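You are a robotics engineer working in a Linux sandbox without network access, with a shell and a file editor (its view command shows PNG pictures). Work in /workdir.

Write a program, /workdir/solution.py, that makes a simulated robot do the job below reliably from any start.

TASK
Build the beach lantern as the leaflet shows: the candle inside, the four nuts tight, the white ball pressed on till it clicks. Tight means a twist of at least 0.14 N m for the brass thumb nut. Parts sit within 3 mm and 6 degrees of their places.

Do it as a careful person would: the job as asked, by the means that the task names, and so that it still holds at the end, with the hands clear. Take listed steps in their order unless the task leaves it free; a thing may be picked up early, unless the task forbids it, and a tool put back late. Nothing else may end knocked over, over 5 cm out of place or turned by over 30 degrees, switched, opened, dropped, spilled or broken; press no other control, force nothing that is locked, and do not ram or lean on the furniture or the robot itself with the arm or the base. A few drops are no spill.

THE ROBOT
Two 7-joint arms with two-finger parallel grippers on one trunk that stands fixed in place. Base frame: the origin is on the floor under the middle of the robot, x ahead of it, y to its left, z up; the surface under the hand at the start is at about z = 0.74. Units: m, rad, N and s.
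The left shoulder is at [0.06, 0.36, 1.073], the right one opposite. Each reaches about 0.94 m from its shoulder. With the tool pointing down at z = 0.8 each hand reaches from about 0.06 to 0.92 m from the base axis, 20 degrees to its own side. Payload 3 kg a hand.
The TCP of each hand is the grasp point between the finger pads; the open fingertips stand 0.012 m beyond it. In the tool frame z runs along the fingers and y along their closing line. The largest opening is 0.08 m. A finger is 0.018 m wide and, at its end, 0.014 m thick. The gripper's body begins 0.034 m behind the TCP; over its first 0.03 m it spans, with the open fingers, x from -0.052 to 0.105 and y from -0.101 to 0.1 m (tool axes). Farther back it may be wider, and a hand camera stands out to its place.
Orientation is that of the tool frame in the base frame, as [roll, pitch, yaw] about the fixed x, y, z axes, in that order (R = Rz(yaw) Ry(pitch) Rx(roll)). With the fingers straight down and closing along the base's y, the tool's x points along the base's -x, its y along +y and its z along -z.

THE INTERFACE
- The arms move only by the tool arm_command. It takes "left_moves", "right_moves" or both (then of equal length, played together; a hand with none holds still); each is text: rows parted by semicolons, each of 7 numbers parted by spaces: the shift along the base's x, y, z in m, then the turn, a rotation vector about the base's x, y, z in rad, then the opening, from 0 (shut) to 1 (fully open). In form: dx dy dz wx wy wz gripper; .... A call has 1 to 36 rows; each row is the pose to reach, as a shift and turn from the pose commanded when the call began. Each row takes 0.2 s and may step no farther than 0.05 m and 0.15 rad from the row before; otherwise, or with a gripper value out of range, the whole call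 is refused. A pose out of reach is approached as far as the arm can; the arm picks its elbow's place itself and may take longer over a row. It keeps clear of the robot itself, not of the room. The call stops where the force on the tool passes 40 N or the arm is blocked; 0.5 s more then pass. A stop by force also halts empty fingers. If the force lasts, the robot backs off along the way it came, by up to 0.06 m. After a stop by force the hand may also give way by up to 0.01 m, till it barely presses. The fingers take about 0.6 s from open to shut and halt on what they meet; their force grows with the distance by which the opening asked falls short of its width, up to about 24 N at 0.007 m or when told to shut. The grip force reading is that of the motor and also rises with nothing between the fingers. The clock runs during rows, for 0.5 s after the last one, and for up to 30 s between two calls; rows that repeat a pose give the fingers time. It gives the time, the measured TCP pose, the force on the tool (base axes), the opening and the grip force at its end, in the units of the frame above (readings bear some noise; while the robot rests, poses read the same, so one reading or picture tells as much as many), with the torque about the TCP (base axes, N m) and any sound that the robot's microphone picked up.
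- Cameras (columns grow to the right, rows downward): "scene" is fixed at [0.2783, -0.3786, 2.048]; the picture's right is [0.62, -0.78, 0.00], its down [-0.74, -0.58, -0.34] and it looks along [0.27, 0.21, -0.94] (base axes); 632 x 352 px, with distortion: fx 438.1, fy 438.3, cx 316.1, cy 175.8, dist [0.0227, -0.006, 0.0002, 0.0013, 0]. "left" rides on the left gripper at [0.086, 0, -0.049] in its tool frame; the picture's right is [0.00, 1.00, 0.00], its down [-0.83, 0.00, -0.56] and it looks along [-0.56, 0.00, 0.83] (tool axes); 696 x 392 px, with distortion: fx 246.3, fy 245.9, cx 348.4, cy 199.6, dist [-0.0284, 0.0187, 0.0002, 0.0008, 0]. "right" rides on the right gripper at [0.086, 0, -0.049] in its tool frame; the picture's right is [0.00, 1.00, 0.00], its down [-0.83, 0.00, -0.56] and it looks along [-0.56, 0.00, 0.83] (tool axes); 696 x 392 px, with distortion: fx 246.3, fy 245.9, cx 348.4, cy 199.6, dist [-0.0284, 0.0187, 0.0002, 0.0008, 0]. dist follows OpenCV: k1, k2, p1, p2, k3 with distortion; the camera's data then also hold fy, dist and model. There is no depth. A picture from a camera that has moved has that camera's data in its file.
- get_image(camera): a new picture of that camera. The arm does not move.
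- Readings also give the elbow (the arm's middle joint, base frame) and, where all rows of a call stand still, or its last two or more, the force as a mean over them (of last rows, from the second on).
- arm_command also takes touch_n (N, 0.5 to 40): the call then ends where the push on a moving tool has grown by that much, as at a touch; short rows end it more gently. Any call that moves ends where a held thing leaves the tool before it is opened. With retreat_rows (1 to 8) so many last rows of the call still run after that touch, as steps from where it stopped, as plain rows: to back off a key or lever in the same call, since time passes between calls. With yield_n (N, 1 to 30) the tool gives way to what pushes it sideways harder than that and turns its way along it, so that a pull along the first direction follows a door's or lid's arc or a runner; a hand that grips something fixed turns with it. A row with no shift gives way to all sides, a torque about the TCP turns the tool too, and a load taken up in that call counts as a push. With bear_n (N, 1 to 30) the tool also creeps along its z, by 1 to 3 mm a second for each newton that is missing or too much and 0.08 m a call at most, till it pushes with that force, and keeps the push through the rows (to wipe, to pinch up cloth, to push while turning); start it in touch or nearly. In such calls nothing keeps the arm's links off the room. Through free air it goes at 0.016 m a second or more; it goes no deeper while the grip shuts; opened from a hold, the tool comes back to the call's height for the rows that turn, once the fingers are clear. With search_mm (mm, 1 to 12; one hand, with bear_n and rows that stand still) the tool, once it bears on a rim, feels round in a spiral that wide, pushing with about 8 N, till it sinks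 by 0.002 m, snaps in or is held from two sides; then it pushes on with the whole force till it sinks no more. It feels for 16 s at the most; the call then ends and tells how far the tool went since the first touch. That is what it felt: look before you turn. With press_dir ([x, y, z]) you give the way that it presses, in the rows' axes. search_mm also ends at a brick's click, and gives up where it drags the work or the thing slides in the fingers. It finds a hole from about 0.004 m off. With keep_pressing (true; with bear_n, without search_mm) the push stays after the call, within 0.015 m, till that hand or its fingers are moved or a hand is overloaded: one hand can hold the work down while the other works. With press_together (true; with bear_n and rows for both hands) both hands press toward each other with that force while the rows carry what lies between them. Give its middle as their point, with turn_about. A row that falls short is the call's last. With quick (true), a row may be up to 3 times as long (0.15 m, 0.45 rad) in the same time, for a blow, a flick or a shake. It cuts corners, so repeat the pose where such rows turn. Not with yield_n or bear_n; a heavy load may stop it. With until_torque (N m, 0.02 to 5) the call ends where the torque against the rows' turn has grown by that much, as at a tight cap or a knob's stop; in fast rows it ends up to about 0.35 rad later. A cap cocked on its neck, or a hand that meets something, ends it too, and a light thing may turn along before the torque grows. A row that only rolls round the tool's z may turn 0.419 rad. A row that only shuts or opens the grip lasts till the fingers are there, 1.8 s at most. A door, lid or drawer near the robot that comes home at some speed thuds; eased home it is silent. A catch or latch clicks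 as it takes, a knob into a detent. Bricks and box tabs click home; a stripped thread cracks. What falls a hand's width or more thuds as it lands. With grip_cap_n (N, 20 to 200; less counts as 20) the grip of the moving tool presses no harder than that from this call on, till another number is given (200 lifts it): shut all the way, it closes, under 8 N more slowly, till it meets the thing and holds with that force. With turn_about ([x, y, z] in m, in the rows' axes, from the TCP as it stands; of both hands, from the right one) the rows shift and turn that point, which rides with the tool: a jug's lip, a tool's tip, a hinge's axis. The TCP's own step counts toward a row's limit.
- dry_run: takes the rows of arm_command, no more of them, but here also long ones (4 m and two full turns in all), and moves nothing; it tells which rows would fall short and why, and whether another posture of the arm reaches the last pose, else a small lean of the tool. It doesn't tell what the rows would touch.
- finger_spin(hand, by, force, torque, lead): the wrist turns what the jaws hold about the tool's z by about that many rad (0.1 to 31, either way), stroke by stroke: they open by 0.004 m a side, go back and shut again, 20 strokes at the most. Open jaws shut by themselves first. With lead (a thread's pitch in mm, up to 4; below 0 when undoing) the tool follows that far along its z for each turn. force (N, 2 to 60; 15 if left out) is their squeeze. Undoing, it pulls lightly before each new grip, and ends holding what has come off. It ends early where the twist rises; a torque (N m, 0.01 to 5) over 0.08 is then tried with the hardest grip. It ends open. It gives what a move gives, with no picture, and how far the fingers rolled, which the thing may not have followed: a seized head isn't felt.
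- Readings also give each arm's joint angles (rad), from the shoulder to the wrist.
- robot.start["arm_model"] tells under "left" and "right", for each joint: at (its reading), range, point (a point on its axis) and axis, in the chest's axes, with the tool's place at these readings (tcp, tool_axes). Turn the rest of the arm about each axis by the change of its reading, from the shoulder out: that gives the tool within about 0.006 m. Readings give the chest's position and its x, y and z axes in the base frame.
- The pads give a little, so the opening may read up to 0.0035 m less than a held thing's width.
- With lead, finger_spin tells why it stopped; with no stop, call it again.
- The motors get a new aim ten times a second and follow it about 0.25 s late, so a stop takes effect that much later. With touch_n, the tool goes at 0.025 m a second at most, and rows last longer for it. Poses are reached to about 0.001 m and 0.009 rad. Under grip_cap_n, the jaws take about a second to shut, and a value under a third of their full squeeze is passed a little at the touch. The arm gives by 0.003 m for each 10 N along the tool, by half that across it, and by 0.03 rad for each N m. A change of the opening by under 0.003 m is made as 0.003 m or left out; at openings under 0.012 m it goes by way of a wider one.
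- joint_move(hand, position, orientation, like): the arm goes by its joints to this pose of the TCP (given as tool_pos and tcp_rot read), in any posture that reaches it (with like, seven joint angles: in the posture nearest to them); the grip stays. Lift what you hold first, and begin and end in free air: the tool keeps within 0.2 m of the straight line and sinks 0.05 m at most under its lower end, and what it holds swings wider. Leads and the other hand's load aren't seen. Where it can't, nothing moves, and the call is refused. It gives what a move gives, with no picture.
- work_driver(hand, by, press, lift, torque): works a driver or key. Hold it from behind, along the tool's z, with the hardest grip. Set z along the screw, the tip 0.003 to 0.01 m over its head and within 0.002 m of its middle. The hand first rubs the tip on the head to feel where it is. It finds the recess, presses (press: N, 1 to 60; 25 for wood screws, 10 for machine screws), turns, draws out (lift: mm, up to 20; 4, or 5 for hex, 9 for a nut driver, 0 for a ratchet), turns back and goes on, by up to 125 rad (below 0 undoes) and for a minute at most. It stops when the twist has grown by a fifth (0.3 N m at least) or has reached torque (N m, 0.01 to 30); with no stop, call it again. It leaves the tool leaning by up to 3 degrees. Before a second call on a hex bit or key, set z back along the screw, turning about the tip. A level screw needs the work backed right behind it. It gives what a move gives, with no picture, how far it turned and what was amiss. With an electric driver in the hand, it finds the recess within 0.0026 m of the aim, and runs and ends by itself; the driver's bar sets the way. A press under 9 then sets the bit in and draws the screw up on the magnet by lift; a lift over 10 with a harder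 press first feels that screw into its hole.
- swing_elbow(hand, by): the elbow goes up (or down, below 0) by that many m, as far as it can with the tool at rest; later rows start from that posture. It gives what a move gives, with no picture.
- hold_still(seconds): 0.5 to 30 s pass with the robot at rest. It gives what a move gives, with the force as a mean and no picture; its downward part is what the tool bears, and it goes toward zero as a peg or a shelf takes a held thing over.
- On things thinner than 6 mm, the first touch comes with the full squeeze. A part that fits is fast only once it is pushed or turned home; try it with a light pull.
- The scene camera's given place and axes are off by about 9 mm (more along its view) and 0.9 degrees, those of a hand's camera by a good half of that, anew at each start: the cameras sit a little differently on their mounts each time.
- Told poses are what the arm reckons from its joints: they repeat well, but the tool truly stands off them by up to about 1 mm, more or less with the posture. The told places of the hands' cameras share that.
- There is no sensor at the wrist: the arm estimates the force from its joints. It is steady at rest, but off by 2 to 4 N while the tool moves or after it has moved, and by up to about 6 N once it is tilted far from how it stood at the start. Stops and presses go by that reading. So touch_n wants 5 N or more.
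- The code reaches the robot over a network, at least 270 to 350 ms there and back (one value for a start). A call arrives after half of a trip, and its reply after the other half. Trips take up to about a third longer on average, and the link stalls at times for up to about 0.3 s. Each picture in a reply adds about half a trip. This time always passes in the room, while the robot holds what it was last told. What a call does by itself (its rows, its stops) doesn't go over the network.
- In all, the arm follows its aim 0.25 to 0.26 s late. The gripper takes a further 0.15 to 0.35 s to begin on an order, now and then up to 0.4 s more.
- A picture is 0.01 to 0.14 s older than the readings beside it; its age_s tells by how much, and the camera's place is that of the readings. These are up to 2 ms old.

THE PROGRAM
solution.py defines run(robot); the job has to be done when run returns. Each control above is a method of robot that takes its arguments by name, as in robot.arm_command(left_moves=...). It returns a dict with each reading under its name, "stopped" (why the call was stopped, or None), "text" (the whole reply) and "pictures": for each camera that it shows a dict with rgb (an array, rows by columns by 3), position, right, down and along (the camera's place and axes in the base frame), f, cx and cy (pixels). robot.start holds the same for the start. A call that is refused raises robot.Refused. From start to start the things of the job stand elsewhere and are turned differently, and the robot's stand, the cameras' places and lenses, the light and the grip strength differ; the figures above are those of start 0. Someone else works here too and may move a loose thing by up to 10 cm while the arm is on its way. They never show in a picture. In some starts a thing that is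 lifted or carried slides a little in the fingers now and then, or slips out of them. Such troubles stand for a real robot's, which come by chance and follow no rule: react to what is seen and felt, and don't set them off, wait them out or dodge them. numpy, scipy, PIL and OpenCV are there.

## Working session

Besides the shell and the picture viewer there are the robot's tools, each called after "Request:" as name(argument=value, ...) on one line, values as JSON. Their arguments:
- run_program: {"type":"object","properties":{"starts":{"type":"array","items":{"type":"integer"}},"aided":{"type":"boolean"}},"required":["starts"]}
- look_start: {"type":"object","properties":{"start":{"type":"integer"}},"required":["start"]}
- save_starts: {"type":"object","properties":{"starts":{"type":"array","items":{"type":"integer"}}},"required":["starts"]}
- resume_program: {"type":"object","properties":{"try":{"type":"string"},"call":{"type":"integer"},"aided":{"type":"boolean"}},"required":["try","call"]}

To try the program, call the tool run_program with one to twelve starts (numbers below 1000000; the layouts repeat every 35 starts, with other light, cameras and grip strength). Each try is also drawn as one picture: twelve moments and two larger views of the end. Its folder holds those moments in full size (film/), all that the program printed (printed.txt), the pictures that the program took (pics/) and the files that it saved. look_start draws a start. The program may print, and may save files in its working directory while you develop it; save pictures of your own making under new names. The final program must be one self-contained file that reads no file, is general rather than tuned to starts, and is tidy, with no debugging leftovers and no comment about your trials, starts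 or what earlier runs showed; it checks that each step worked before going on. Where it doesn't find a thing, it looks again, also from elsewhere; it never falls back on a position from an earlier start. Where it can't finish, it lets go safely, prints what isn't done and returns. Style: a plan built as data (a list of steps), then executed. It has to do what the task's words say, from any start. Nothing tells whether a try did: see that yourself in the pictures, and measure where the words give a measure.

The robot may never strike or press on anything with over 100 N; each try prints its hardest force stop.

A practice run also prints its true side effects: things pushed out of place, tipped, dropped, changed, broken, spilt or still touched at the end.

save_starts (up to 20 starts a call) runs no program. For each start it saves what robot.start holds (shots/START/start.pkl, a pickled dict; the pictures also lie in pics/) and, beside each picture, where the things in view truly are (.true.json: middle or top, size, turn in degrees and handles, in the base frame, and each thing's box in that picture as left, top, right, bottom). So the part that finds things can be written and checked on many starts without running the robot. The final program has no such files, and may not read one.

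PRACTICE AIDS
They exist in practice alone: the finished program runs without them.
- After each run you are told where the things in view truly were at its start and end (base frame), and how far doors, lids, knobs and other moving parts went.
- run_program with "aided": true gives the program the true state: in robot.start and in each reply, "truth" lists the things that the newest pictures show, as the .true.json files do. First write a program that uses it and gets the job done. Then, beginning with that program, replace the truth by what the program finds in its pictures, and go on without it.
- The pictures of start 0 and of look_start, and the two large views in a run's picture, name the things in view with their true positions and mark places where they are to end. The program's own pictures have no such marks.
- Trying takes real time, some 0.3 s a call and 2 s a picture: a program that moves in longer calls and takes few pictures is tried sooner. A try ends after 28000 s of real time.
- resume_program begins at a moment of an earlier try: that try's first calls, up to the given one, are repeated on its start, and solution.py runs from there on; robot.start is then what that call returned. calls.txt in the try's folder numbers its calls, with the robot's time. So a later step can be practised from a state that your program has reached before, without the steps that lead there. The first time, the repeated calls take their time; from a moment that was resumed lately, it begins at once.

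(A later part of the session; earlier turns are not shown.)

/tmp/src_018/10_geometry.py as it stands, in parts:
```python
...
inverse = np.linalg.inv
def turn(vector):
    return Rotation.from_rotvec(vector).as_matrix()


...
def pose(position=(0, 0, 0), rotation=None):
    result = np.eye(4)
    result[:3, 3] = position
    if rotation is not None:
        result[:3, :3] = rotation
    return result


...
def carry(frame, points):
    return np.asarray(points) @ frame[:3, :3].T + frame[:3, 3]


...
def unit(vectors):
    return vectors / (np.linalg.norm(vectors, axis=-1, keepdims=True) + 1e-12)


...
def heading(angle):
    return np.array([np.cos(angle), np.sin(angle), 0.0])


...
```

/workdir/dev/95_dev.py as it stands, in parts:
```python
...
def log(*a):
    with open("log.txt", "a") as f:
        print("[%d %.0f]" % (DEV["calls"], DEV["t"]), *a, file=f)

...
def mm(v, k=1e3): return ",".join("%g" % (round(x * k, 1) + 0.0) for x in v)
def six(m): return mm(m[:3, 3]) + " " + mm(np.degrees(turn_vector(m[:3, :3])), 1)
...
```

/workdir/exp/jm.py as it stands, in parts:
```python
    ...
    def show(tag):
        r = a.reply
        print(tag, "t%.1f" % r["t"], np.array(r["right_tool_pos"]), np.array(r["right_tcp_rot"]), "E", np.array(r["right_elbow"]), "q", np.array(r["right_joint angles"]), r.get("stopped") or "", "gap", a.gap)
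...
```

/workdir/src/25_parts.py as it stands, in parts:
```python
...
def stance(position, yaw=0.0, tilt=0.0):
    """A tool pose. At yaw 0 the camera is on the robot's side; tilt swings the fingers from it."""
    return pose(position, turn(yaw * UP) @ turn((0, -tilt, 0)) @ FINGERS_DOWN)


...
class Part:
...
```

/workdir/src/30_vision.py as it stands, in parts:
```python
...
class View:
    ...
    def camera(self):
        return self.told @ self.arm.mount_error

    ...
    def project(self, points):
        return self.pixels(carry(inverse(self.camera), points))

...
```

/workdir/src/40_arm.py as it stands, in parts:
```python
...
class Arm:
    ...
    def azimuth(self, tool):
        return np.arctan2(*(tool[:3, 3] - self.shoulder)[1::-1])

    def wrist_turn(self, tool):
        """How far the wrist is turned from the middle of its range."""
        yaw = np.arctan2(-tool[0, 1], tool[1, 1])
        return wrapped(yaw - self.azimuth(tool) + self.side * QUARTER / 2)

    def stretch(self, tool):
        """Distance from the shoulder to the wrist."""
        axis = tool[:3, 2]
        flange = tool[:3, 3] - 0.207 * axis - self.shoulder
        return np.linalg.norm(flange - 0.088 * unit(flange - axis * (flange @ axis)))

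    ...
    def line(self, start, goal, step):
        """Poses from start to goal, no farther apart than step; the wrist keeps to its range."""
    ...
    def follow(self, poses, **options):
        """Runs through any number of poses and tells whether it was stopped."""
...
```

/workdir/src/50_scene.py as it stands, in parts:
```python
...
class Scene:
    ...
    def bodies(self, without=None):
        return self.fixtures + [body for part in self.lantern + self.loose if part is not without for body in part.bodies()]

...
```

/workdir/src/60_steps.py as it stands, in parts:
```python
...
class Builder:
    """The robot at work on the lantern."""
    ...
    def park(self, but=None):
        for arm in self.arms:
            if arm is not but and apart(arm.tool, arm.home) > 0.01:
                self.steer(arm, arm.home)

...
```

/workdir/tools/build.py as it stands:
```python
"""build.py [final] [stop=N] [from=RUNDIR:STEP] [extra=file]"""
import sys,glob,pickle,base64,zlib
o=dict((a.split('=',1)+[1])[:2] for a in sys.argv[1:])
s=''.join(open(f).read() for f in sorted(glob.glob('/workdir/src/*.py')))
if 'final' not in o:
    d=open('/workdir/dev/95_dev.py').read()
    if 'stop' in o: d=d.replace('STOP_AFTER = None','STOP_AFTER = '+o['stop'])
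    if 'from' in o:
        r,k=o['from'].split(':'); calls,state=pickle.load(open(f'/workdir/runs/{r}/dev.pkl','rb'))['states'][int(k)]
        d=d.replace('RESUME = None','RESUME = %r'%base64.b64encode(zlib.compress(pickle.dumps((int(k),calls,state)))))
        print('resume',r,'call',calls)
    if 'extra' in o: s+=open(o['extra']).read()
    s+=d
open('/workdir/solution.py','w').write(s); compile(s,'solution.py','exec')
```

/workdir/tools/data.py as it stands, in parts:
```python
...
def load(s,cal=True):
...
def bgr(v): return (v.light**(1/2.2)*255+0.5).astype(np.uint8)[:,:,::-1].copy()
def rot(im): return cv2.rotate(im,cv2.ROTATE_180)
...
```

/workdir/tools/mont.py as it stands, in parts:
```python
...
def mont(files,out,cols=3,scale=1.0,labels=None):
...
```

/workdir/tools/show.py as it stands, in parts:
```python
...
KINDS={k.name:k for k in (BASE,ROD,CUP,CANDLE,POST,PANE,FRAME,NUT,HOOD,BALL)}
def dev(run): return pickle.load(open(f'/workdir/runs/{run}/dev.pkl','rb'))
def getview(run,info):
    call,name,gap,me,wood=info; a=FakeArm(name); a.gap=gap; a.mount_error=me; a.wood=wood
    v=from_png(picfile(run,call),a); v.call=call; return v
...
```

View /workdir/view/a.png

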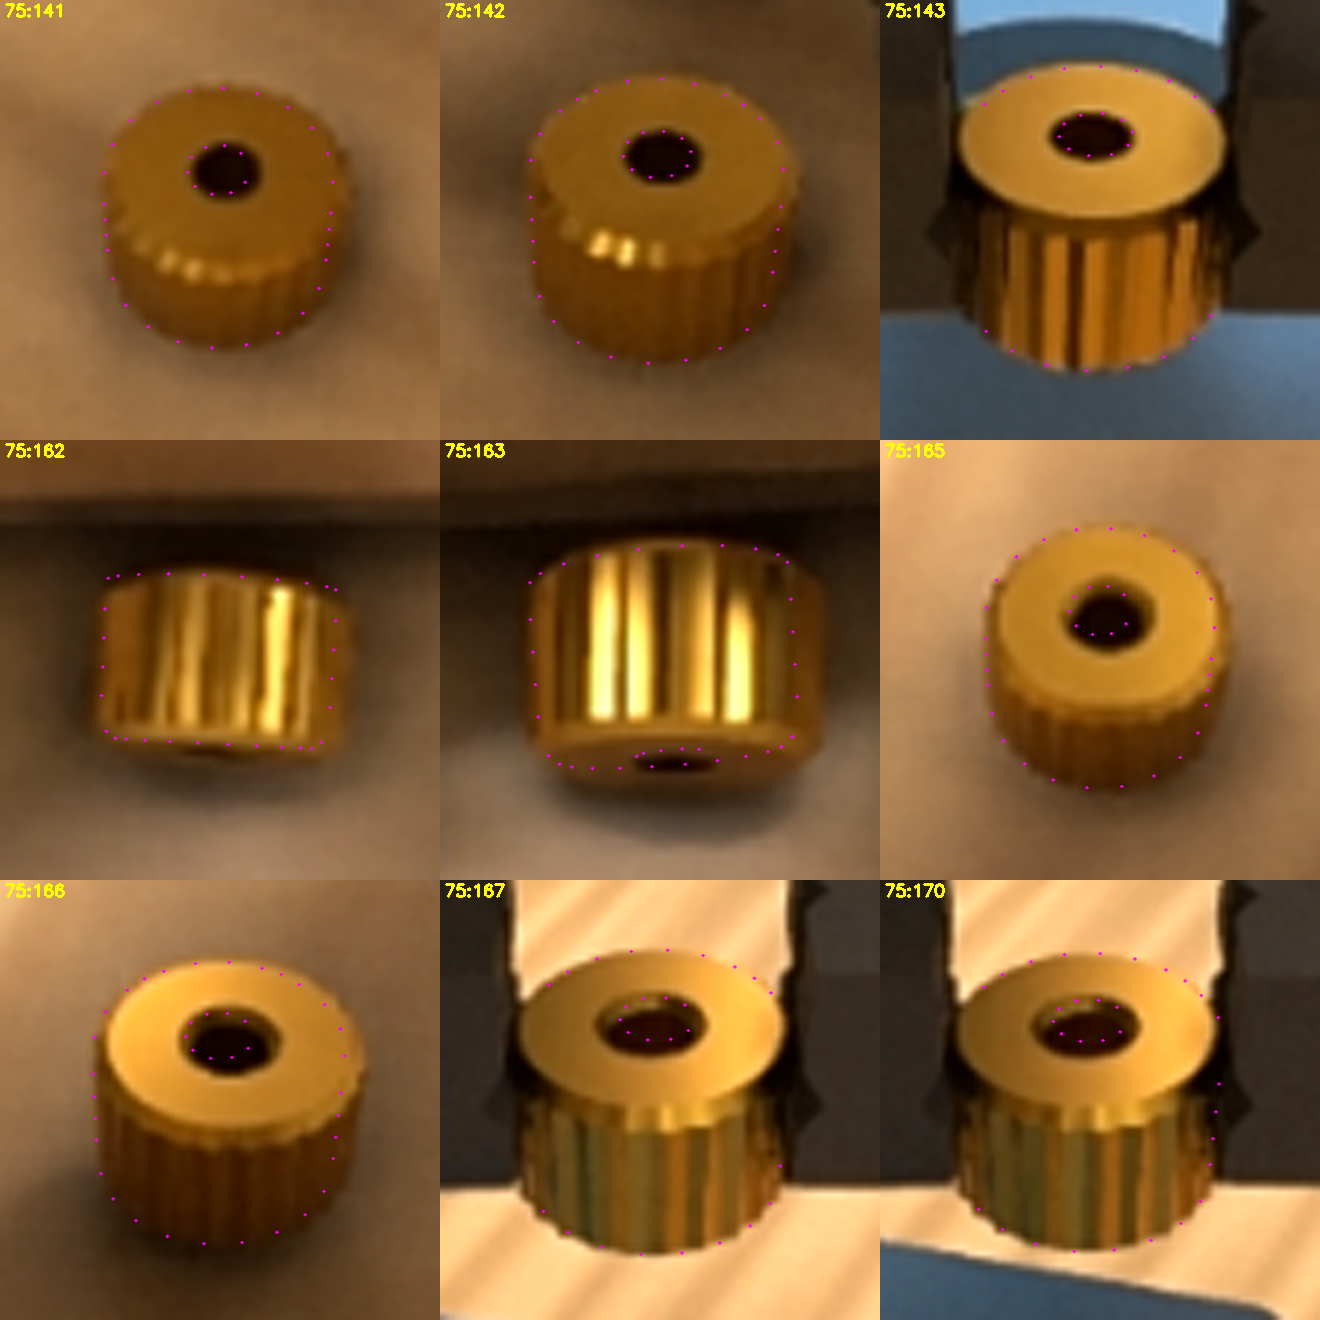

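```bash
cd /workdir; for r in runs/0{1,2}*; do if [ -f $r/log.txt ]; then n=$(grep -c "STEP" $r/log.txt); s=$(grep -n "left the\|leaves\|not in the fingers\|thud\|slipped\|slid " $r/log.txt | cut -c1-260); echo "== $r steps $n"; [ -n "$s" ] && echo "$s"; fi; done
```

```text
== runs/010_start16 steps 14
== runs/010_start3 steps 11
89:[210 455] L  {} 796.2,84.7,879.5 F -0.5,1.1,-0.1 gap 0.0 stopped in row 4 (left hand): the held thing left the tool; the commanded pose is now the measured one 
== runs/010_start30 steps 4
== runs/010_start4 steps 13
== runs/011_start16 steps 21
== runs/011_start3 steps 22
== runs/011_start30 steps 22
== runs/011_start4 steps 15
== runs/013_start30 steps 1
== runs/014_start30 steps 1
== runs/015_start12 steps 1
== runs/015_start14 steps 1
== runs/015_start15 steps 1
== runs/015_start17 steps 1
== runs/015_start18 steps 1
== runs/015_start2 steps 1
== runs/015_start5 steps 1
== runs/015_start6 steps 1
== runs/015_start8 steps 1
== runs/016_start20 steps 1
== runs/016_start23 steps 1
== runs/016_start24 steps 1
== runs/016_start26 steps 1
== runs/016_start28 steps 1
== runs/016_start29 steps 4
== runs/016_start31 steps 1
== runs/016_start33 steps 1
== runs/016_start34 steps 1
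== runs/018_start35 steps 26
== runs/018_start40 steps 23
== runs/018_start64 steps 22
628:[1034 2034] L  {} 448.2,-53.6,1061.5 F -0.5,-0.2,-3.5 gap 0.0 stopped in row 12 (left hand): the held thing left the tool; the commanded pose is now the measured one 
== runs/020_start44 steps 1
== runs/020_start47 steps 1
== runs/020_start53 steps 28
68:[161 355] L  {} 669.7,265.6,887.2 F -0.7,0.2,-1.4 gap 0.0 stopped in row 5 (left hand): the held thing left the tool; the commanded pose is now the measured one 
299:[595 2009] R  {} 648,-142.7,959.6 F -1.4,-0.1,0.1 gap 0.0 stopped in row 12 (right hand): the held thing left the tool; the commanded pose is now the measured one {'heard': 'thud'}
== runs/020_start56 steps 1
== runs/020_start58 steps 26
== runs/020_start60 steps 1
== runs/020_start61 steps 1
== runs/020_start66 steps 1
== runs/020_start67 steps 1
== runs/020_start70 steps 1
== runs/020_start75 steps 1
== runs/020_start99 steps 6
== runs/022_start44 steps 27
== runs/022_start47 steps 15
50:[132 303] L  {} 647.1,151.5,959.2 F -1.2,-0.6,1.3 gap 0.0 stopped in row 8 (left hand): the held thing left the tool; the commanded pose is now the measured one 
== runs/022_start56 steps 26
== runs/022_start60 steps 25
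== runs/022_start61 steps 15
56:[178 403] L  {} 525.4,104.9,1008.2 F 0.3,1.1,-0.4 gap 0.0 stopped in row 6 (left hand): the held thing left the tool; the commanded pose is now the measured one {'heard': 'thud'}
== runs/022_start62 steps 28
275:[515 1520] L  {} 536.4,180.3,925.8 F -0.5,-1.1,-1.2 gap 0.0 stopped in row 10 (left hand): the held thing left the tool; the commanded pose is now the measured one {'heard': 'thud'}
== runs/022_start66 steps 26
== runs/022_start67 steps 27
97:[240 534] L  {} 837.8,218.5,916.2 F 1.8,-0.2,2.1 gap 0.0 stopped in row 6 (left hand): the held thing left the tool; the commanded pose is now the measured one 
== runs/022_start70 steps 26
== runs/022_start71 steps 26
== runs/022_start75 steps 26
== runs/022_start99 steps 27
80:[191 401] L  {} 508.1,105.2,882.9 F -0.9,0.1,1 gap 0.0 stopped in row 5 (left hand): the held thing left the tool; the commanded pose is now the measured one 
```

```bash
cd /workdir; sed -n 345,365p runs/022_start62/log.txt | cut -c1-260; python3 - <<'E'
import pickle,numpy as np
d=pickle.load(open('/workdir/shots/101/start.pkl','rb'))
for h in ('left','right'):
    m=d['arm_model'][h]
    print(h, type(m)); print(m)
E
```

```text
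[697 2094] f484 lantern 509.1,-73.7 y-21.7 d 1.1,1.1 sh 0.56 95
[697 2094] f485 guide 508.7,-74.3 y-21.7 d -0.4,-0.6 sh 0.69 57
[699 2097] f486 held hood d 0.1,0,-0.1 0,0.1,0 gap 0.0367
[699 2097] f487 lantern 509.6,-73.9 y-22.1 d 0.5,-0.3 sh 0.54 93
[699 2097] f488 guide 509.3,-74.2 y-22.1 d -0.3,-0.3 sh 0.51 42
[701 2100] seated 509.7,-74.3,903.7 left to go -0.4,0 rot 0,0,0 
[703 2105] R  {'touch_n': 10} 509.7,-73.7,904.6 F 0.9,0.3,0.4 gap 0.0367 TOUCH 
[704 2105] PROUD hood 0.5
[708 2109] f489 FILLED hood True 0.71 [0.73 0.7 ] 194 d 0,-0.3,0.6
[708 2109] STEP 22 set the ball on the hood's pin
[711 2118] f490 ball 891.5,-410.7,739.6 y-0.0 d2.1 sh 0.97 29
[713 2122] f491 ball 891.4,-410.7,739.5 y-0.0 d0.0 sh 0.97 61
[717 2135] R   723.4,-200.7,759.5 F 0.3,1.4,0.6 gap 0.0207  {'the right forearm leant on something, up to 32 N': '', 'hardest press of base, trunk or arm so far': '32 N'}
[718 2136] R  {} 723.4,-200.8,759.2 F 0.9,0.9,0.7 gap 0.0343  {'the right forearm leant on something, up to 33 N': '', 'hardest press of base, trunk or arm so far': '33 N'}
[719 2139] R  {} 718.8,-199.3,953.7 F 0.2,1.1,-0.2 gap 0.0343  {'the right forearm leant on something, up to 32 N': ''}
[720 2139] f492 ball 724.7,-200.6,740 y30.0 d4.8 sh 0.88 23
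[722 2143] f493 ball 725.3,-201.4,739.9 y30.0 d1.0 sh 0.97 29
[724 2147] f494 ball 725.2,-201.4,739.8 y30.0 d0.1 sh 0.91 58
[729 2158] f495 held ball d 0.4,0.2,0.3 0,0,0 gap 0.0195
[729 2158] f496 lantern 509.8,-73.6 y-23.1 d 0.1,0.3 sh 0.72 363
[729 2158] f497 guide 509.8,-74.1 y-23.1 d 0,-0.5 sh 0.73 93
left <class 'dict'>
{'at': [0.15917, 0.26791, 0.1028, 1.85214, -0.03211, 1.02224, 0.27489], 'range': [[-2.86234, 2.86234], [-1.72788, 1.72788], [-2.86234, 2.86234], [0.10472, 3.03687], [-2.86234, 2.86234], [-0.57596, 3.12414], [-3.64774, 2.07694]], 'point': [[0.06, 0.36, 0.0], [0.06, 0.36, 0.0], [0.1426, 0.3467, 0.3047], [0.2194, 0.3258, 0.283], [0.577, 0.2277, 0.1534], [0.577, 0.2277, 0.1534], [0.6617, 0.2038, 0.0464]], 'axis': [[0.0, 0.0, -1.0], [0.1585, 0.9874, 0.0], [-0.2614, 0.042, -0.9643], [0.2553, 0.9665, -0.0272], [-0.8216, 0.2317, 0.5208], [0.2716, 0.9624, 0.0002], [-0.0007, 0.0, 1.0]], 'slides': [False, False, False, False, False, False, False], 'tcp': [0.6618, 0.2038, -0.0536], 'tool_axes': [[-1.0, 0.0001, -0.0007], [0.0001, 1.0, 0.0], [0.0007, 0.0, -1.0]]}
right <class 'dict'>
{'at': [0.09721, 0.10123, 0.03683, 1.99893, -0.00506, 1.04161, 0.13596], 'range': [[-2.86234, 2.86234], [-1.72788, 1.72788], [-2.86234, 2.86234], [0.10472, 3.03687], [-2.86234, 2.86234], [-0.57596, 3.12414], [-3.64774, 2.07694]], 'point': [[0.06, -0.36, 0.0], [0.06, -0.36, 0.0], [0.0918, -0.3569, 0.3144], [0.1731, -0.3459, 0.3061], [0.5428, -0.2957, 0.1834], [0.5428, -0.2957, 0.1834], [0.63, -0.2838, 0.0764]], 'axis': [[0.0, 0.0, 1.0], [-0.097, 0.9953, 0.0], [0.1006, 0.0098, 0.9949], [-0.1335, 0.991, 0.0037], [0.8552, 0.1171, -0.5048], [-0.136, 0.9907, -0.0007], [0.0002, -0.0006, -1.0]], 'slides': [False, False, False, False, False, False, False], 'tcp': [0.6301, -0.2838, -0.0236], 'tool_axes':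 [[-1.0, -0.0005, -0.0002], [-0.0005, 1.0, -0.0006], [0.0002, -0.0006, -1.0]]}
```

```bash
cd /workdir; sed -n 44,70p runs/022_start47/log.txt | cut -c1-300; grep -n "STEP\|RAISED\|FOUND" runs/022_start47/log.txt | tail -32 | cut -c1-300; echo; sed -n 34,70p runs/022_start61/log.txt | cut -c1-300;  grep -n "STEP\|RAISED\|FOUND" runs/022_start61/log.txt | tail -32 | cut -c1-300
```

```text
[119 282] L  {'touch_n': 10} 375.7,-65.6,853.7 F -2.8,-1,2.3 gap 0.0177 TOUCH 
[120 282] PROUD post 0.1
[125 288] f29 FILLED post True 0.91 [0.92 0.9 ] 242 d -0.3,0.5,-0.1
[125 288] STEP 5 slide post 2 over its rod
[127 293] f30 post 647.2,151.4,749.4 y-92.6 d0.9 sh 1.00 104
[129 296] f31 post 647.1,151.6,749.6 y-92.6 d0.2 sh 0.99 181
[132 303] L  {} 647.1,151.5,959.2 F -1.2,-0.6,1.3 gap 0.0 stopped in row 8 (left hand): the held thing left the tool; the commanded pose is now the measured one 
[132 303] RAISED Trouble('the left hand was stopped on its way')
[156 354] FOUND rame:766,-235 post:651,252 post:650,203 post:787,443 pane:781,151 pane:789,101 pane:774,201 pane:767,250 hood:709,-458 nut:527,47 nut:551,118 nut:904,-303 nut:731,-160 ball:853,-370
[156 354] STEP 5 slide post 2 over its rod
[159 372] f33 post 787.9,442.5,740.6 y102.1 d1.0 sh 0.40 60
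[161 376] f34 post 785.5,441.4,740.7 y105.7 d2.7 sh 0.29 68
[161 376] RAISED Trouble('the post is not where it was')
[184 425] FOUND rame:765,-235 post:651,252 post:650,202 pane:781,151 pane:774,199 pane:767,249 pane:788,100 hood:709,-458 nut:527,47 nut:550,118 nut:730,-160 nut:903,-303 ball:853,-370
[184 425] STEP 5 slide post 2 over its rod
[187 444] f36 post 650.5,202.3,749.8 y-89.5 d0.5 sh 0.93 96
[189 447] f37 post 650.4,202.4,749.9 y-89.8 d0.1 sh 0.96 169
[194 460] f38 held post d -0.5,0.7,-0.1 0.3,-0.3,0 gap 0.018
[194 460] f39 lantern 439.6,-78.2 y123.4 d -0.8,-0.1 sh 0.88 434
[194 460] f40 guide 426.8,-143 y33.4 d 0.5,0.4 sh 1.00 42
[196 462] f41 held post d 0,0.2,0 0.2,0,0 gap 0.018
[196 462] f42 lantern 439.7,-78.1 y123.4 d 0.2,0.1 sh 0.88 431
[196 462] f43 guide 427,-142.9 y33.4 d 0.6,0.3 sh 1.00 42
[198 465] seated 426.5,-143.7,854.4 left to go -0.2,-0.4 rot 0,0,0 
[201 478] L  {'touch_n': 10} 426.5,-144.2,853.4 F -0.8,-0.3,1.4 gap 0.018 TOUCH 
[202 478] PROUD post -0.4
[207 485] f44 FILLED post True 0.88 [0.98 0.77] 224 d 0,0,-0.5
1:[0 0] STEP 0 look over the table
2:[47 87] FOUND base:708,-42 rame:766,-235 post:651,252 post:645,102 post:647,152 post:649,202 pane:781,151 pane:789,101 pane:767,250 pane:774,200 hood:709,-457 ndle:557,-33 cup:641,-335 nut:550,118 nut:730,-160 nut:903,-303 nut:527,47 ball:853,-370
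3:[47 87] STEP 1 bring the base within reach
8:[58 144] STEP 2 set the cup into the base
21:[81 196] STEP 3 stand the candle in the cup
34:[103 244] STEP 4 slide post 1 over its rod
47:[125 288] STEP 5 slide post 2 over its rod
51:[132 303] RAISED Trouble('the left hand was stopped on its way')
52:[156 354] FOUND rame:766,-235 post:651,252 post:650,203 post:787,443 pane:781,151 pane:789,101 pane:774,201 pane:767,250 hood:709,-458 nut:527,47 nut:551,118 nut:904,-303 nut:731,-160 ball:853,-370
53:[156 354] STEP 5 slide post 2 over its rod
56:[161 376] RAISED Trouble('the post is not where it was')
57:[184 425] FOUND rame:765,-235 post:651,252 post:650,202 pane:781,151 pane:774,199 pane:767,249 pane:788,100 hood:709,-458 nut:527,47 nut:550,118 nut:730,-160 nut:903,-303 ball:853,-370
58:[184 425] STEP 5 slide post 2 over its rod
71:[207 485] STEP 6 slide post 3 over its rod
84:[229 532] STEP 7 slide post 4 over its rod
85:[229 532] RAISED Trouble('no post is to be seen')
86:[252 584] FOUND rame:766,-235 post:458,441 pane:789,101 pane:781,151 pane:774,200 pane:767,250 hood:709,-457 nut:527,47 nut:550,118 nut:903,-303 nut:731,-160 ball:853,-370
87:[252 584] STEP 7 slide post 4 over its rod
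89:[254 599] RAISED Trouble('the post is not where it was')
90:[277 648] FOUND rame:766,-235 pane:789,101 pane:781,151 pane:774,200 pane:767,250 hood:709,-458 nut:527,47 nut:551,118 nut:903,-303 nut:731,-160 ball:853,-370
91:[277 648] STEP 7 slide post 4 over its rod
92:[277 648] RAISED Trouble('no post is to be seen')
93:[301 707] FOUND rame:765,-235 pane:774,200 pane:781,151 pane:767,249 hood:709,-458 nut:527,47 nut:550,118 nut:903,-303 nut:730,-160 ball:853,-370
94:[301 707] STEP 7 slide post 4 over its rod
95:[301 707] RAISED Trouble('no post is to be seen')
96:[324 764] FOUND rame:766,-235 post:782,445 pane:788,101 pane:767,249 pane:781,152 pane:774,200 hood:709,-458 nut:527,47 nut:551,118 nut:903,-303 nut:731,-160 ball:853,-370
97:[324 764] STEP 7 slide post 4 over its rod
99:[326 780] RAISED Trouble('the post is not where it was')
100:[326 780] STEP 24 take the hands away

[107 247] seated 490.5,26.7,801.8 left to go -0.1,0.4 rot 0,0,0 
[109 252] R  {'touch_n': 10} 489.6,27,801.6 F 0.5,2.9,0.6 gap 0.0398 TOUCH 
[110 252] PROUD candle -0.3
[115 259] f23 FILLED candle True 0.87 [0.84 0.9 ] 75 d 0,-1.4,0.1
[115 259] STEP 4 slide post 1 over its rod
[117 262] f24 post 643.2,40.2,749.4 y-84.0 d1.1 sh 0.92 131
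[119 266] f25 post 643,40,749.7 y-83.8 d0.3 sh 0.96 262
[124 277] f26 held post d 0.7,0.2,1.2 0,-0.3,0 gap 0.0177
[124 277] f27 lantern 489.7,30.2 y2.9 d -0.8,0.2 sh 0.78 263
[124 277] f28 guide 534.1,79.4 y-177.1 d -0.2,-0.1 sh 1.00 42
[126 279] f29 held post d 0,0,0 -0.1,-0.1,0 gap 0.0177
[126 279] f30 lantern 489.9,30.1 y2.7 d 0.2,0 sh 0.79 270
[126 279] f31 guide 534.4,79.1 y-177.3 d -0.3,-0.2 sh 1.00 42
[128 282] seated 535,78.5,855.7 left to go 0.1,-0.2 rot 0,0,0 
[132 295] PROUD post -0.2
[134 299] RAISED Trouble('the right hand fell short')
[161 358] FOUND rame:724,-294 post:637,90 post:626,190 post:632,140 pane:753,49 pane:756,99 pane:760,150 pane:762,199 hood:473,-270 nut:530,-100 nut:489,-172 nut:480,190 nut:639,268 ball:694,-551
[161 358] STEP 4 slide post 1 over its rod
[170 386] f33 FILLED post True 0.90 [0.88 0.97 0.85] 476 d -0.4,0,0.1
[170 386] STEP 5 slide post 2 over its rod
[172 390] f34 post 631.6,139.5,750.3 y-83.3 d0.7 sh 0.98 104
[174 394] f35 post 631.4,139.6,750.4 y-83.6 d0.2 sh 1.00 185
[178 403] L  {} 525.4,104.9,1008.2 F 0.3,1.1,-0.4 gap 0.0 stopped in row 6 (left hand): the held thing left the tool; the commanded pose is now the measured one {'heard': 'thud'}
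[178 403] RAISED Trouble('the left hand was stopped on its way')
[203 454] FOUND rame:724,-294 post:626,190 post:637,91 pane:760,150 pane:753,51 pane:757,101 pane:763,200 hood:473,-270 nut:480,190 nut:529,-100 nut:639,269 nut:488,-172 ball:694,-552
[203 454] STEP 5 slide post 2 over its rod
[206 471] f37 post 625.9,189.9,750.2 y-83.4 d0.3 sh 0.99 141
[208 475] f38 post 625.9,190.3,750.8 y-83.5 d0.3 sh 0.98 280
[213 484] f39 held post d -0.1,0.1,-0.3 0.1,0.1,0 gap 0.0177
[213 484] f40 lantern 490,30.3 y2.7 d 0.5,-0.4 sh 0.86 421
[213 484] f41 guide 440.9,75.3 y-87.3 d 0.1,0.2 sh 1.00 42
[215 486] f42 held post d 0,0,-0.8 0,0.4,0 gap 0.0177
[215 486] f43 lantern 489.8,30.3 y2.7 d -0.2,0 sh 0.85 416
[215 486] f44 guide 440.7,75.6 y-87.3 d 0,0.5 sh 1.00 42
[217 489] seated 440.8,75.3,853.4 left to go -0.4,-0.6 rot 0,0,0 
[220 502] L  {'touch_n': 10} 441.7,75.7,854.7 F 0.9,2,1.2 gap 0.0177 TOUCH 
[221 502] PROUD post 1.5
1:[0 0] STEP 0 look over the table
2:[48 84] FOUND base:649,-91 rame:724,-294 post:626,190 post:643,41 post:637,91 post:632,140 pane:756,99 pane:763,199 pane:753,49 pane:760,150 hood:473,-270 ndle:672,-457 cup:605,-260 nut:456,42 nut:489,-172 nut:639,269 nut:529,-101 ball:694,-552
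3:[48 84] STEP 1 bring the base within reach
12:[72 167] STEP 2 set the cup into the base
25:[93 213] STEP 3 stand the candle in the cup
38:[115 259] STEP 4 slide post 1 over its rod
49:[134 299] RAISED Trouble('the right hand fell short')
50:[161 358] FOUND rame:724,-294 post:637,90 post:626,190 post:632,140 pane:753,49 pane:756,99 pane:760,150 pane:762,199 hood:473,-270 nut:530,-100 nut:489,-172 nut:480,190 nut:639,268 ball:694,-551
51:[161 358] STEP 4 slide post 1 over its rod
53:[170 386] STEP 5 slide post 2 over its rod
57:[178 403] RAISED Trouble('the left hand was stopped on its way')
58:[203 454] FOUND rame:724,-294 post:626,190 post:637,91 pane:760,150 pane:753,51 pane:757,101 pane:763,200 hood:473,-270 nut:480,190 nut:529,-100 nut:639,269 nut:488,-172 ball:694,-552
59:[203 454] STEP 5 slide post 2 over its rod
72:[226 508] STEP 6 slide post 3 over its rod
85:[248 552] STEP 7 slide post 4 over its rod
86:[248 552] RAISED Trouble('no post is to be seen')
87:[271 599] FOUND rame:724,-294 pane:756,100 pane:753,50 pane:759,150 pane:763,199 hood:473,-270 nut:480,190 nut:530,-101 nut:489,-172 nut:639,269 ball:694,-551
88:[271 599] STEP 7 slide post 4 over its rod
89:[271 599] RAISED Trouble('no post is to be seen')
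90:[294 654] FOUND rame:724,-294 pane:753,49 pane:756,99 pane:759,151 pane:762,200 hood:473,-270 nut:530,-100 nut:489,-172 nut:480,190 nut:639,268 ball:694,-552
91:[294 654] STEP 7 slide post 4 over its rod
92:[294 654] RAISED Trouble('no post is to be seen')
93:[317 707] FOUND rame:724,-294 pane:759,149 pane:753,51 pane:756,101 pane:762,199 hood:473,-270 nut:480,190 nut:489,-172 nut:530,-100 nut:639,269 ball:694,-551
94:[317 707] STEP 7 slide post 4 over its rod
95:[317 707] RAISED Trouble('no post is to be seen')
96:[340 761] FOUND rame:724,-294 pane:756,100 pane:753,50 pane:759,151 pane:763,200 hood:473,-270 nut:529,-100 nut:480,190 nut:489,-171 nut:639,269 ball:694,-552
97:[340 761] STEP 7 slide post 4 over its rod
98:[340 761] RAISED Trouble('no post is to be seen')
99:[340 761] STEP 24 take the hands away
```

```bash
cd /workdir; python3 - <<'E'
exec(open('/workdir/tools/show.py').read().split("if __name__")[0])
ims=[];L=[]
for run,tgt in (('022_start47',(0.616,0.205,0.756)),('022_start61',(0.638,0.125,0.759))):
    D=dev(run)
    S=D['surveys']
    V=[getview(run,i) for s in S[1:4] for i in s]
    V=sorted(V,key=lambda v:np.linalg.norm(v.camera[:3,3]-tgt))
    for v in V[:4]+V[6:8]:
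        c=v.project(np.array(tgt))
        im=cv2.getRectSubPix(bgr(v),(141,141),tuple(map(float,c)))
        ims.append(rot(cv2.resize(im,(440,440),interpolation=cv2.INTER_CUBIC))); L.append(run[-2:]+':'+str(v.call))
mont(ims,'/workdir/view/a.png',3,0.9,L)
E
```

```text
(no output)
```

View /workdir/view/a.png

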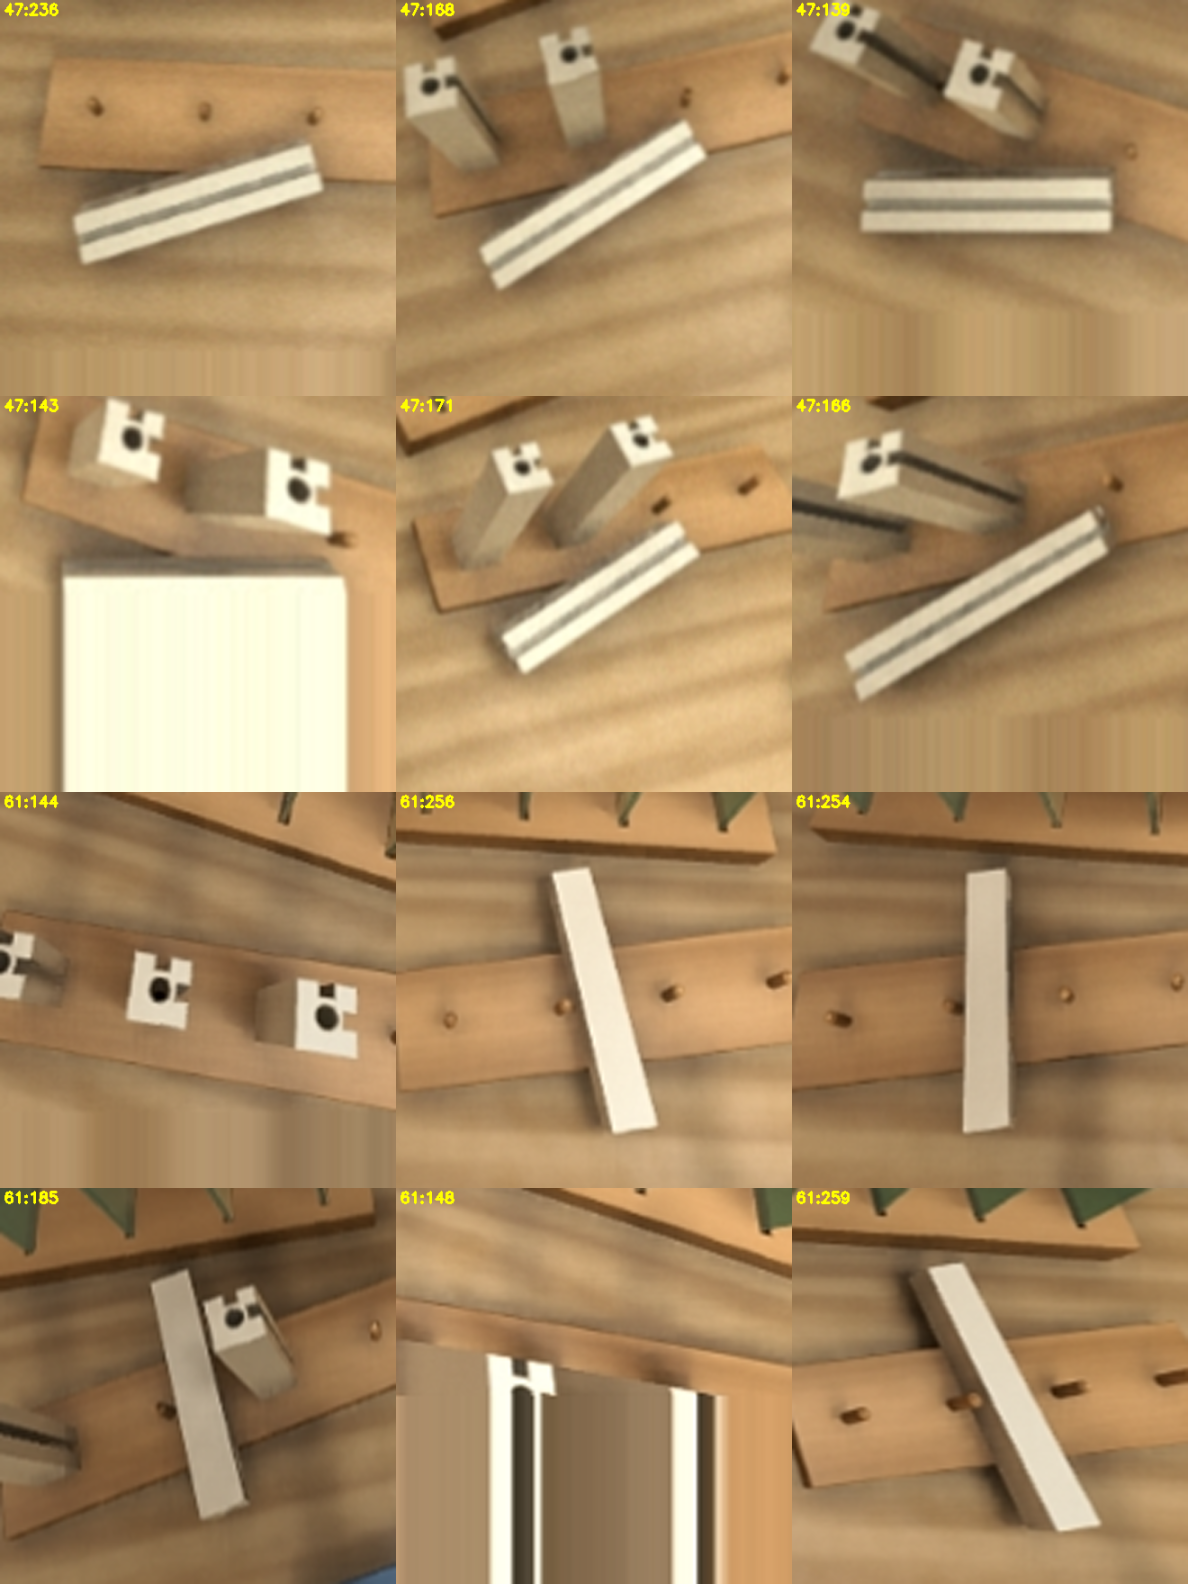

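```bash
cd /workdir; cat > tools/fk.py <<'E'
exec(open('/workdir/tools/show.py').read().split("if __name__")[0])
MODEL=pickle.load(open('/workdir/shots/101/start.pkl','rb'))['arm_model']
def fk(h,q):
    m=MODEL[h]; T=pose((0,0,1.073)); P=[];A=[]
    for p,a,at,v in zip(m['point'],m['axis'],m['at'],q):
        p=np.array(p);a=unit(np.array(a))
        P.append(carry(T,p)); A.append(T[:3,:3]@a)
        T=T@pose(p)@pose((0,0,0),turn(a*(v-at)))@pose(-p)
    return np.array(P),np.array(A),T@pose(m['tcp'],np.array(m['tool_axes']).T)
def toolof(r): return pose(r[3],Rotation.from_euler('xyz',r[4]).as_matrix())
E
python3 - <<'E'
exec(open('/workdir/tools/fk.py').read())
for run,calls in (('022_start62',[717,718]),('022_start66',[617,661,685,711,735,737,763,790]),('022_start75',[425])):
    D=dev(run); k=max(D['states']) ; 
    st=[s for kk,(c,s) in D['states'].items() if c<calls[0]][-1]
    parts=[Part(KINDS[p['kind']],p['place']) for p in st['lantern']]
    pts=np.vstack([carry(pl,s.wire) for p in parts for s,pl in p.bodies()])
    for r in D['trace']:
        if r[0] in calls:
            P,A,T=fk(r[1],r[6]); W=P[4]; d=A[4]*np.sign(A[4]@(W-P[3]))
            side=A[5]; up=np.cross(d,side); up*=np.sign(up[2])
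            rel=(pts-W)@np.array([d,side,up]).T
            dist=np.hypot(np.hypot(rel[:,1],rel[:,2]),np.maximum(rel[:,0],0))
            i=dist.argmin()
            print(run,r[0],r[1],'tool',T[:3,3],'z',T[:3,2],'W',W,'d',d,'q567',r[6][4:],'nearest %.3f'%dist[i],rel[i],'elbow',np.array(r[5])-P[3])
E
```

```text
022_start62 717 right tool [ 0.724 -0.201  0.76 ] z [ 0.299  0.072 -0.951] W [ 0.581 -0.237  0.93 ] d [ 0.449  0.112 -0.887] q567 [-0.028, 0.168, 0.0] nearest 0.107 [ 0.046  0.088 -0.041] elbow [ 0.  0. -0.]
022_start62 718 right tool [ 0.725 -0.201  0.759] z [ 0.3    0.076 -0.951] W [ 0.581 -0.238  0.929] d [ 0.447  0.113 -0.888] q567 [-0.024, 0.164, 0.0] nearest 0.107 [ 0.045  0.088 -0.041] elbow [-0.  0.  0.]
022_start66 617 left tool [0.74  0.062 0.786] z [ 0.423 -0.104 -0.9  ] W [0.591 0.136 0.937] d [ 0.519 -0.189 -0.834] q567 [-0.257, 0.145, 0.417] nearest 0.097 [ 0.015 -0.076 -0.059] elbow [ 0. -0. -0.]
022_start66 661 left tool [ 0.685 -0.04   0.799] z [ 0.441 -0.27  -0.856] W [0.54  0.071 0.932] d [ 0.44  -0.268 -0.857] q567 [-0.225, -0.002, 0.223] nearest 0.061 [ 0.025 -0.003 -0.056] elbow [ 0.     0.    -0.001]
022_start66 685 left tool [0.725 0.075 0.807] z [ 0.487 -0.016 -0.873] W [0.586 0.154 0.965] d [ 0.544 -0.141 -0.827] q567 [-0.66, 0.145, -2.173] nearest 0.118 [ 0.038 -0.111 -0.015] elbow [ 0. -0.  0.]
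022_start66 711 left tool [0.738 0.07  0.807] z [ 0.502 -0.053 -0.863] W [0.602 0.159 0.962] d [ 0.55  -0.183 -0.815] q567 [-0.78, 0.147, -2.187] nearest 0.128 [ 0.038 -0.119 -0.026] elbow [ 0. -0. -0.]
022_start66 735 left tool [0.735 0.065 0.797] z [ 0.485 -0.072 -0.872] W [0.604 0.159 0.953] d [ 0.534 -0.214 -0.818] q567 [-0.829, 0.159, -2.189] nearest 0.123 [ 0.033 -0.116 -0.023] elbow [ 0.  0. -0.]
022_start66 737 left tool [0.735 0.062 0.794] z [ 0.494 -0.074 -0.867] W [0.606 0.158 0.951] d [ 0.536 -0.214 -0.817] q567 [-0.876, 0.155, -2.14] nearest 0.123 [ 0.03  -0.118 -0.018] elbow [-0.    -0.    -0.001]
022_start66 763 left tool [0.732 0.07  0.803] z [ 0.492 -0.039 -0.87 ] W [0.599 0.157 0.961] d [ 0.544 -0.186 -0.818] q567 [-0.803, 0.164, -2.136] nearest 0.125 [ 0.04  -0.116 -0.023] elbow [ 0.  0. -0.]
022_start66 790 left tool [0.743 0.068 0.779] z [ 0.509 -0.072 -0.858] W [0.615 0.165 0.936] d [ 0.54  -0.199 -0.818] q567 [-0.946, 0.136, -2.079] nearest 0.122 [ 0.013 -0.122  0.   ] elbow [-0.001 -0.    -0.   ]
022_start75 425 right tool [ 0.721 -0.037  0.763] z [ 0.434  0.26  -0.863] W [ 0.552 -0.073  0.907] d [ 0.44   0.259 -0.86 ] q567 [0.679, 0.007, -0.677] nearest 0.077 [ 0.044  0.05  -0.038] elbow [ 0. -0. -0.]
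```

```bash
cd /workdir; cat > exp/tilts.py <<'E'


def try_tilts(b):
    rng = np.random.default_rng(int(b.arms[0].reading[0, 3] * 1e4 + b.arms[1].reading[0, 3] * 1e6))
    for arm in b.arms:
        b.park()
        done = 0
        while done < 5:
            p = (rng.uniform(0.42, 0.75), arm.side * rng.uniform(-0.08, 0.28), 1.0)
            yaw, tilt = rng.uniform(-np.pi, np.pi), rng.choice([-1, 1]) * rng.uniform(0.5, 1.4)
            tool = stance(p, yaw, tilt)
            outward = tool[:3, 2] @ heading(arm.azimuth(tool))
            if not 0.35 < arm.stretch(tool) < 0.69 or abs(arm.wrist_turn(tool)) > 2.4 or outward > 0.7 or arm.side * (tool[1, 3] - 0.207 * tool[1, 2]) > 0.38: continue
            done += 1
            arm.follow(arm.line(arm.tool, stance(p, yaw), 0.04))
            arm.follow(arm.line(arm.tool, tool, 0.04) + [tool, tool])
            err = inverse(tool) @ arm.reading
            log("TILT", arm.name, mm(p), "yaw %.2f tilt %.2f wt %.2f" % (yaw, tilt, arm.wrist_turn(tool)), "err", six(err), np.round(arm.joints, 2))
            arm.follow(arm.line(arm.tool, stance(p, yaw), 0.04))


def plan():
    return [("tilts", try_tilts), ("take the hands away", Builder.withdraw)]
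E
python3 tools/build.py extra=exp/tilts.py
```

```text
(no output)
```

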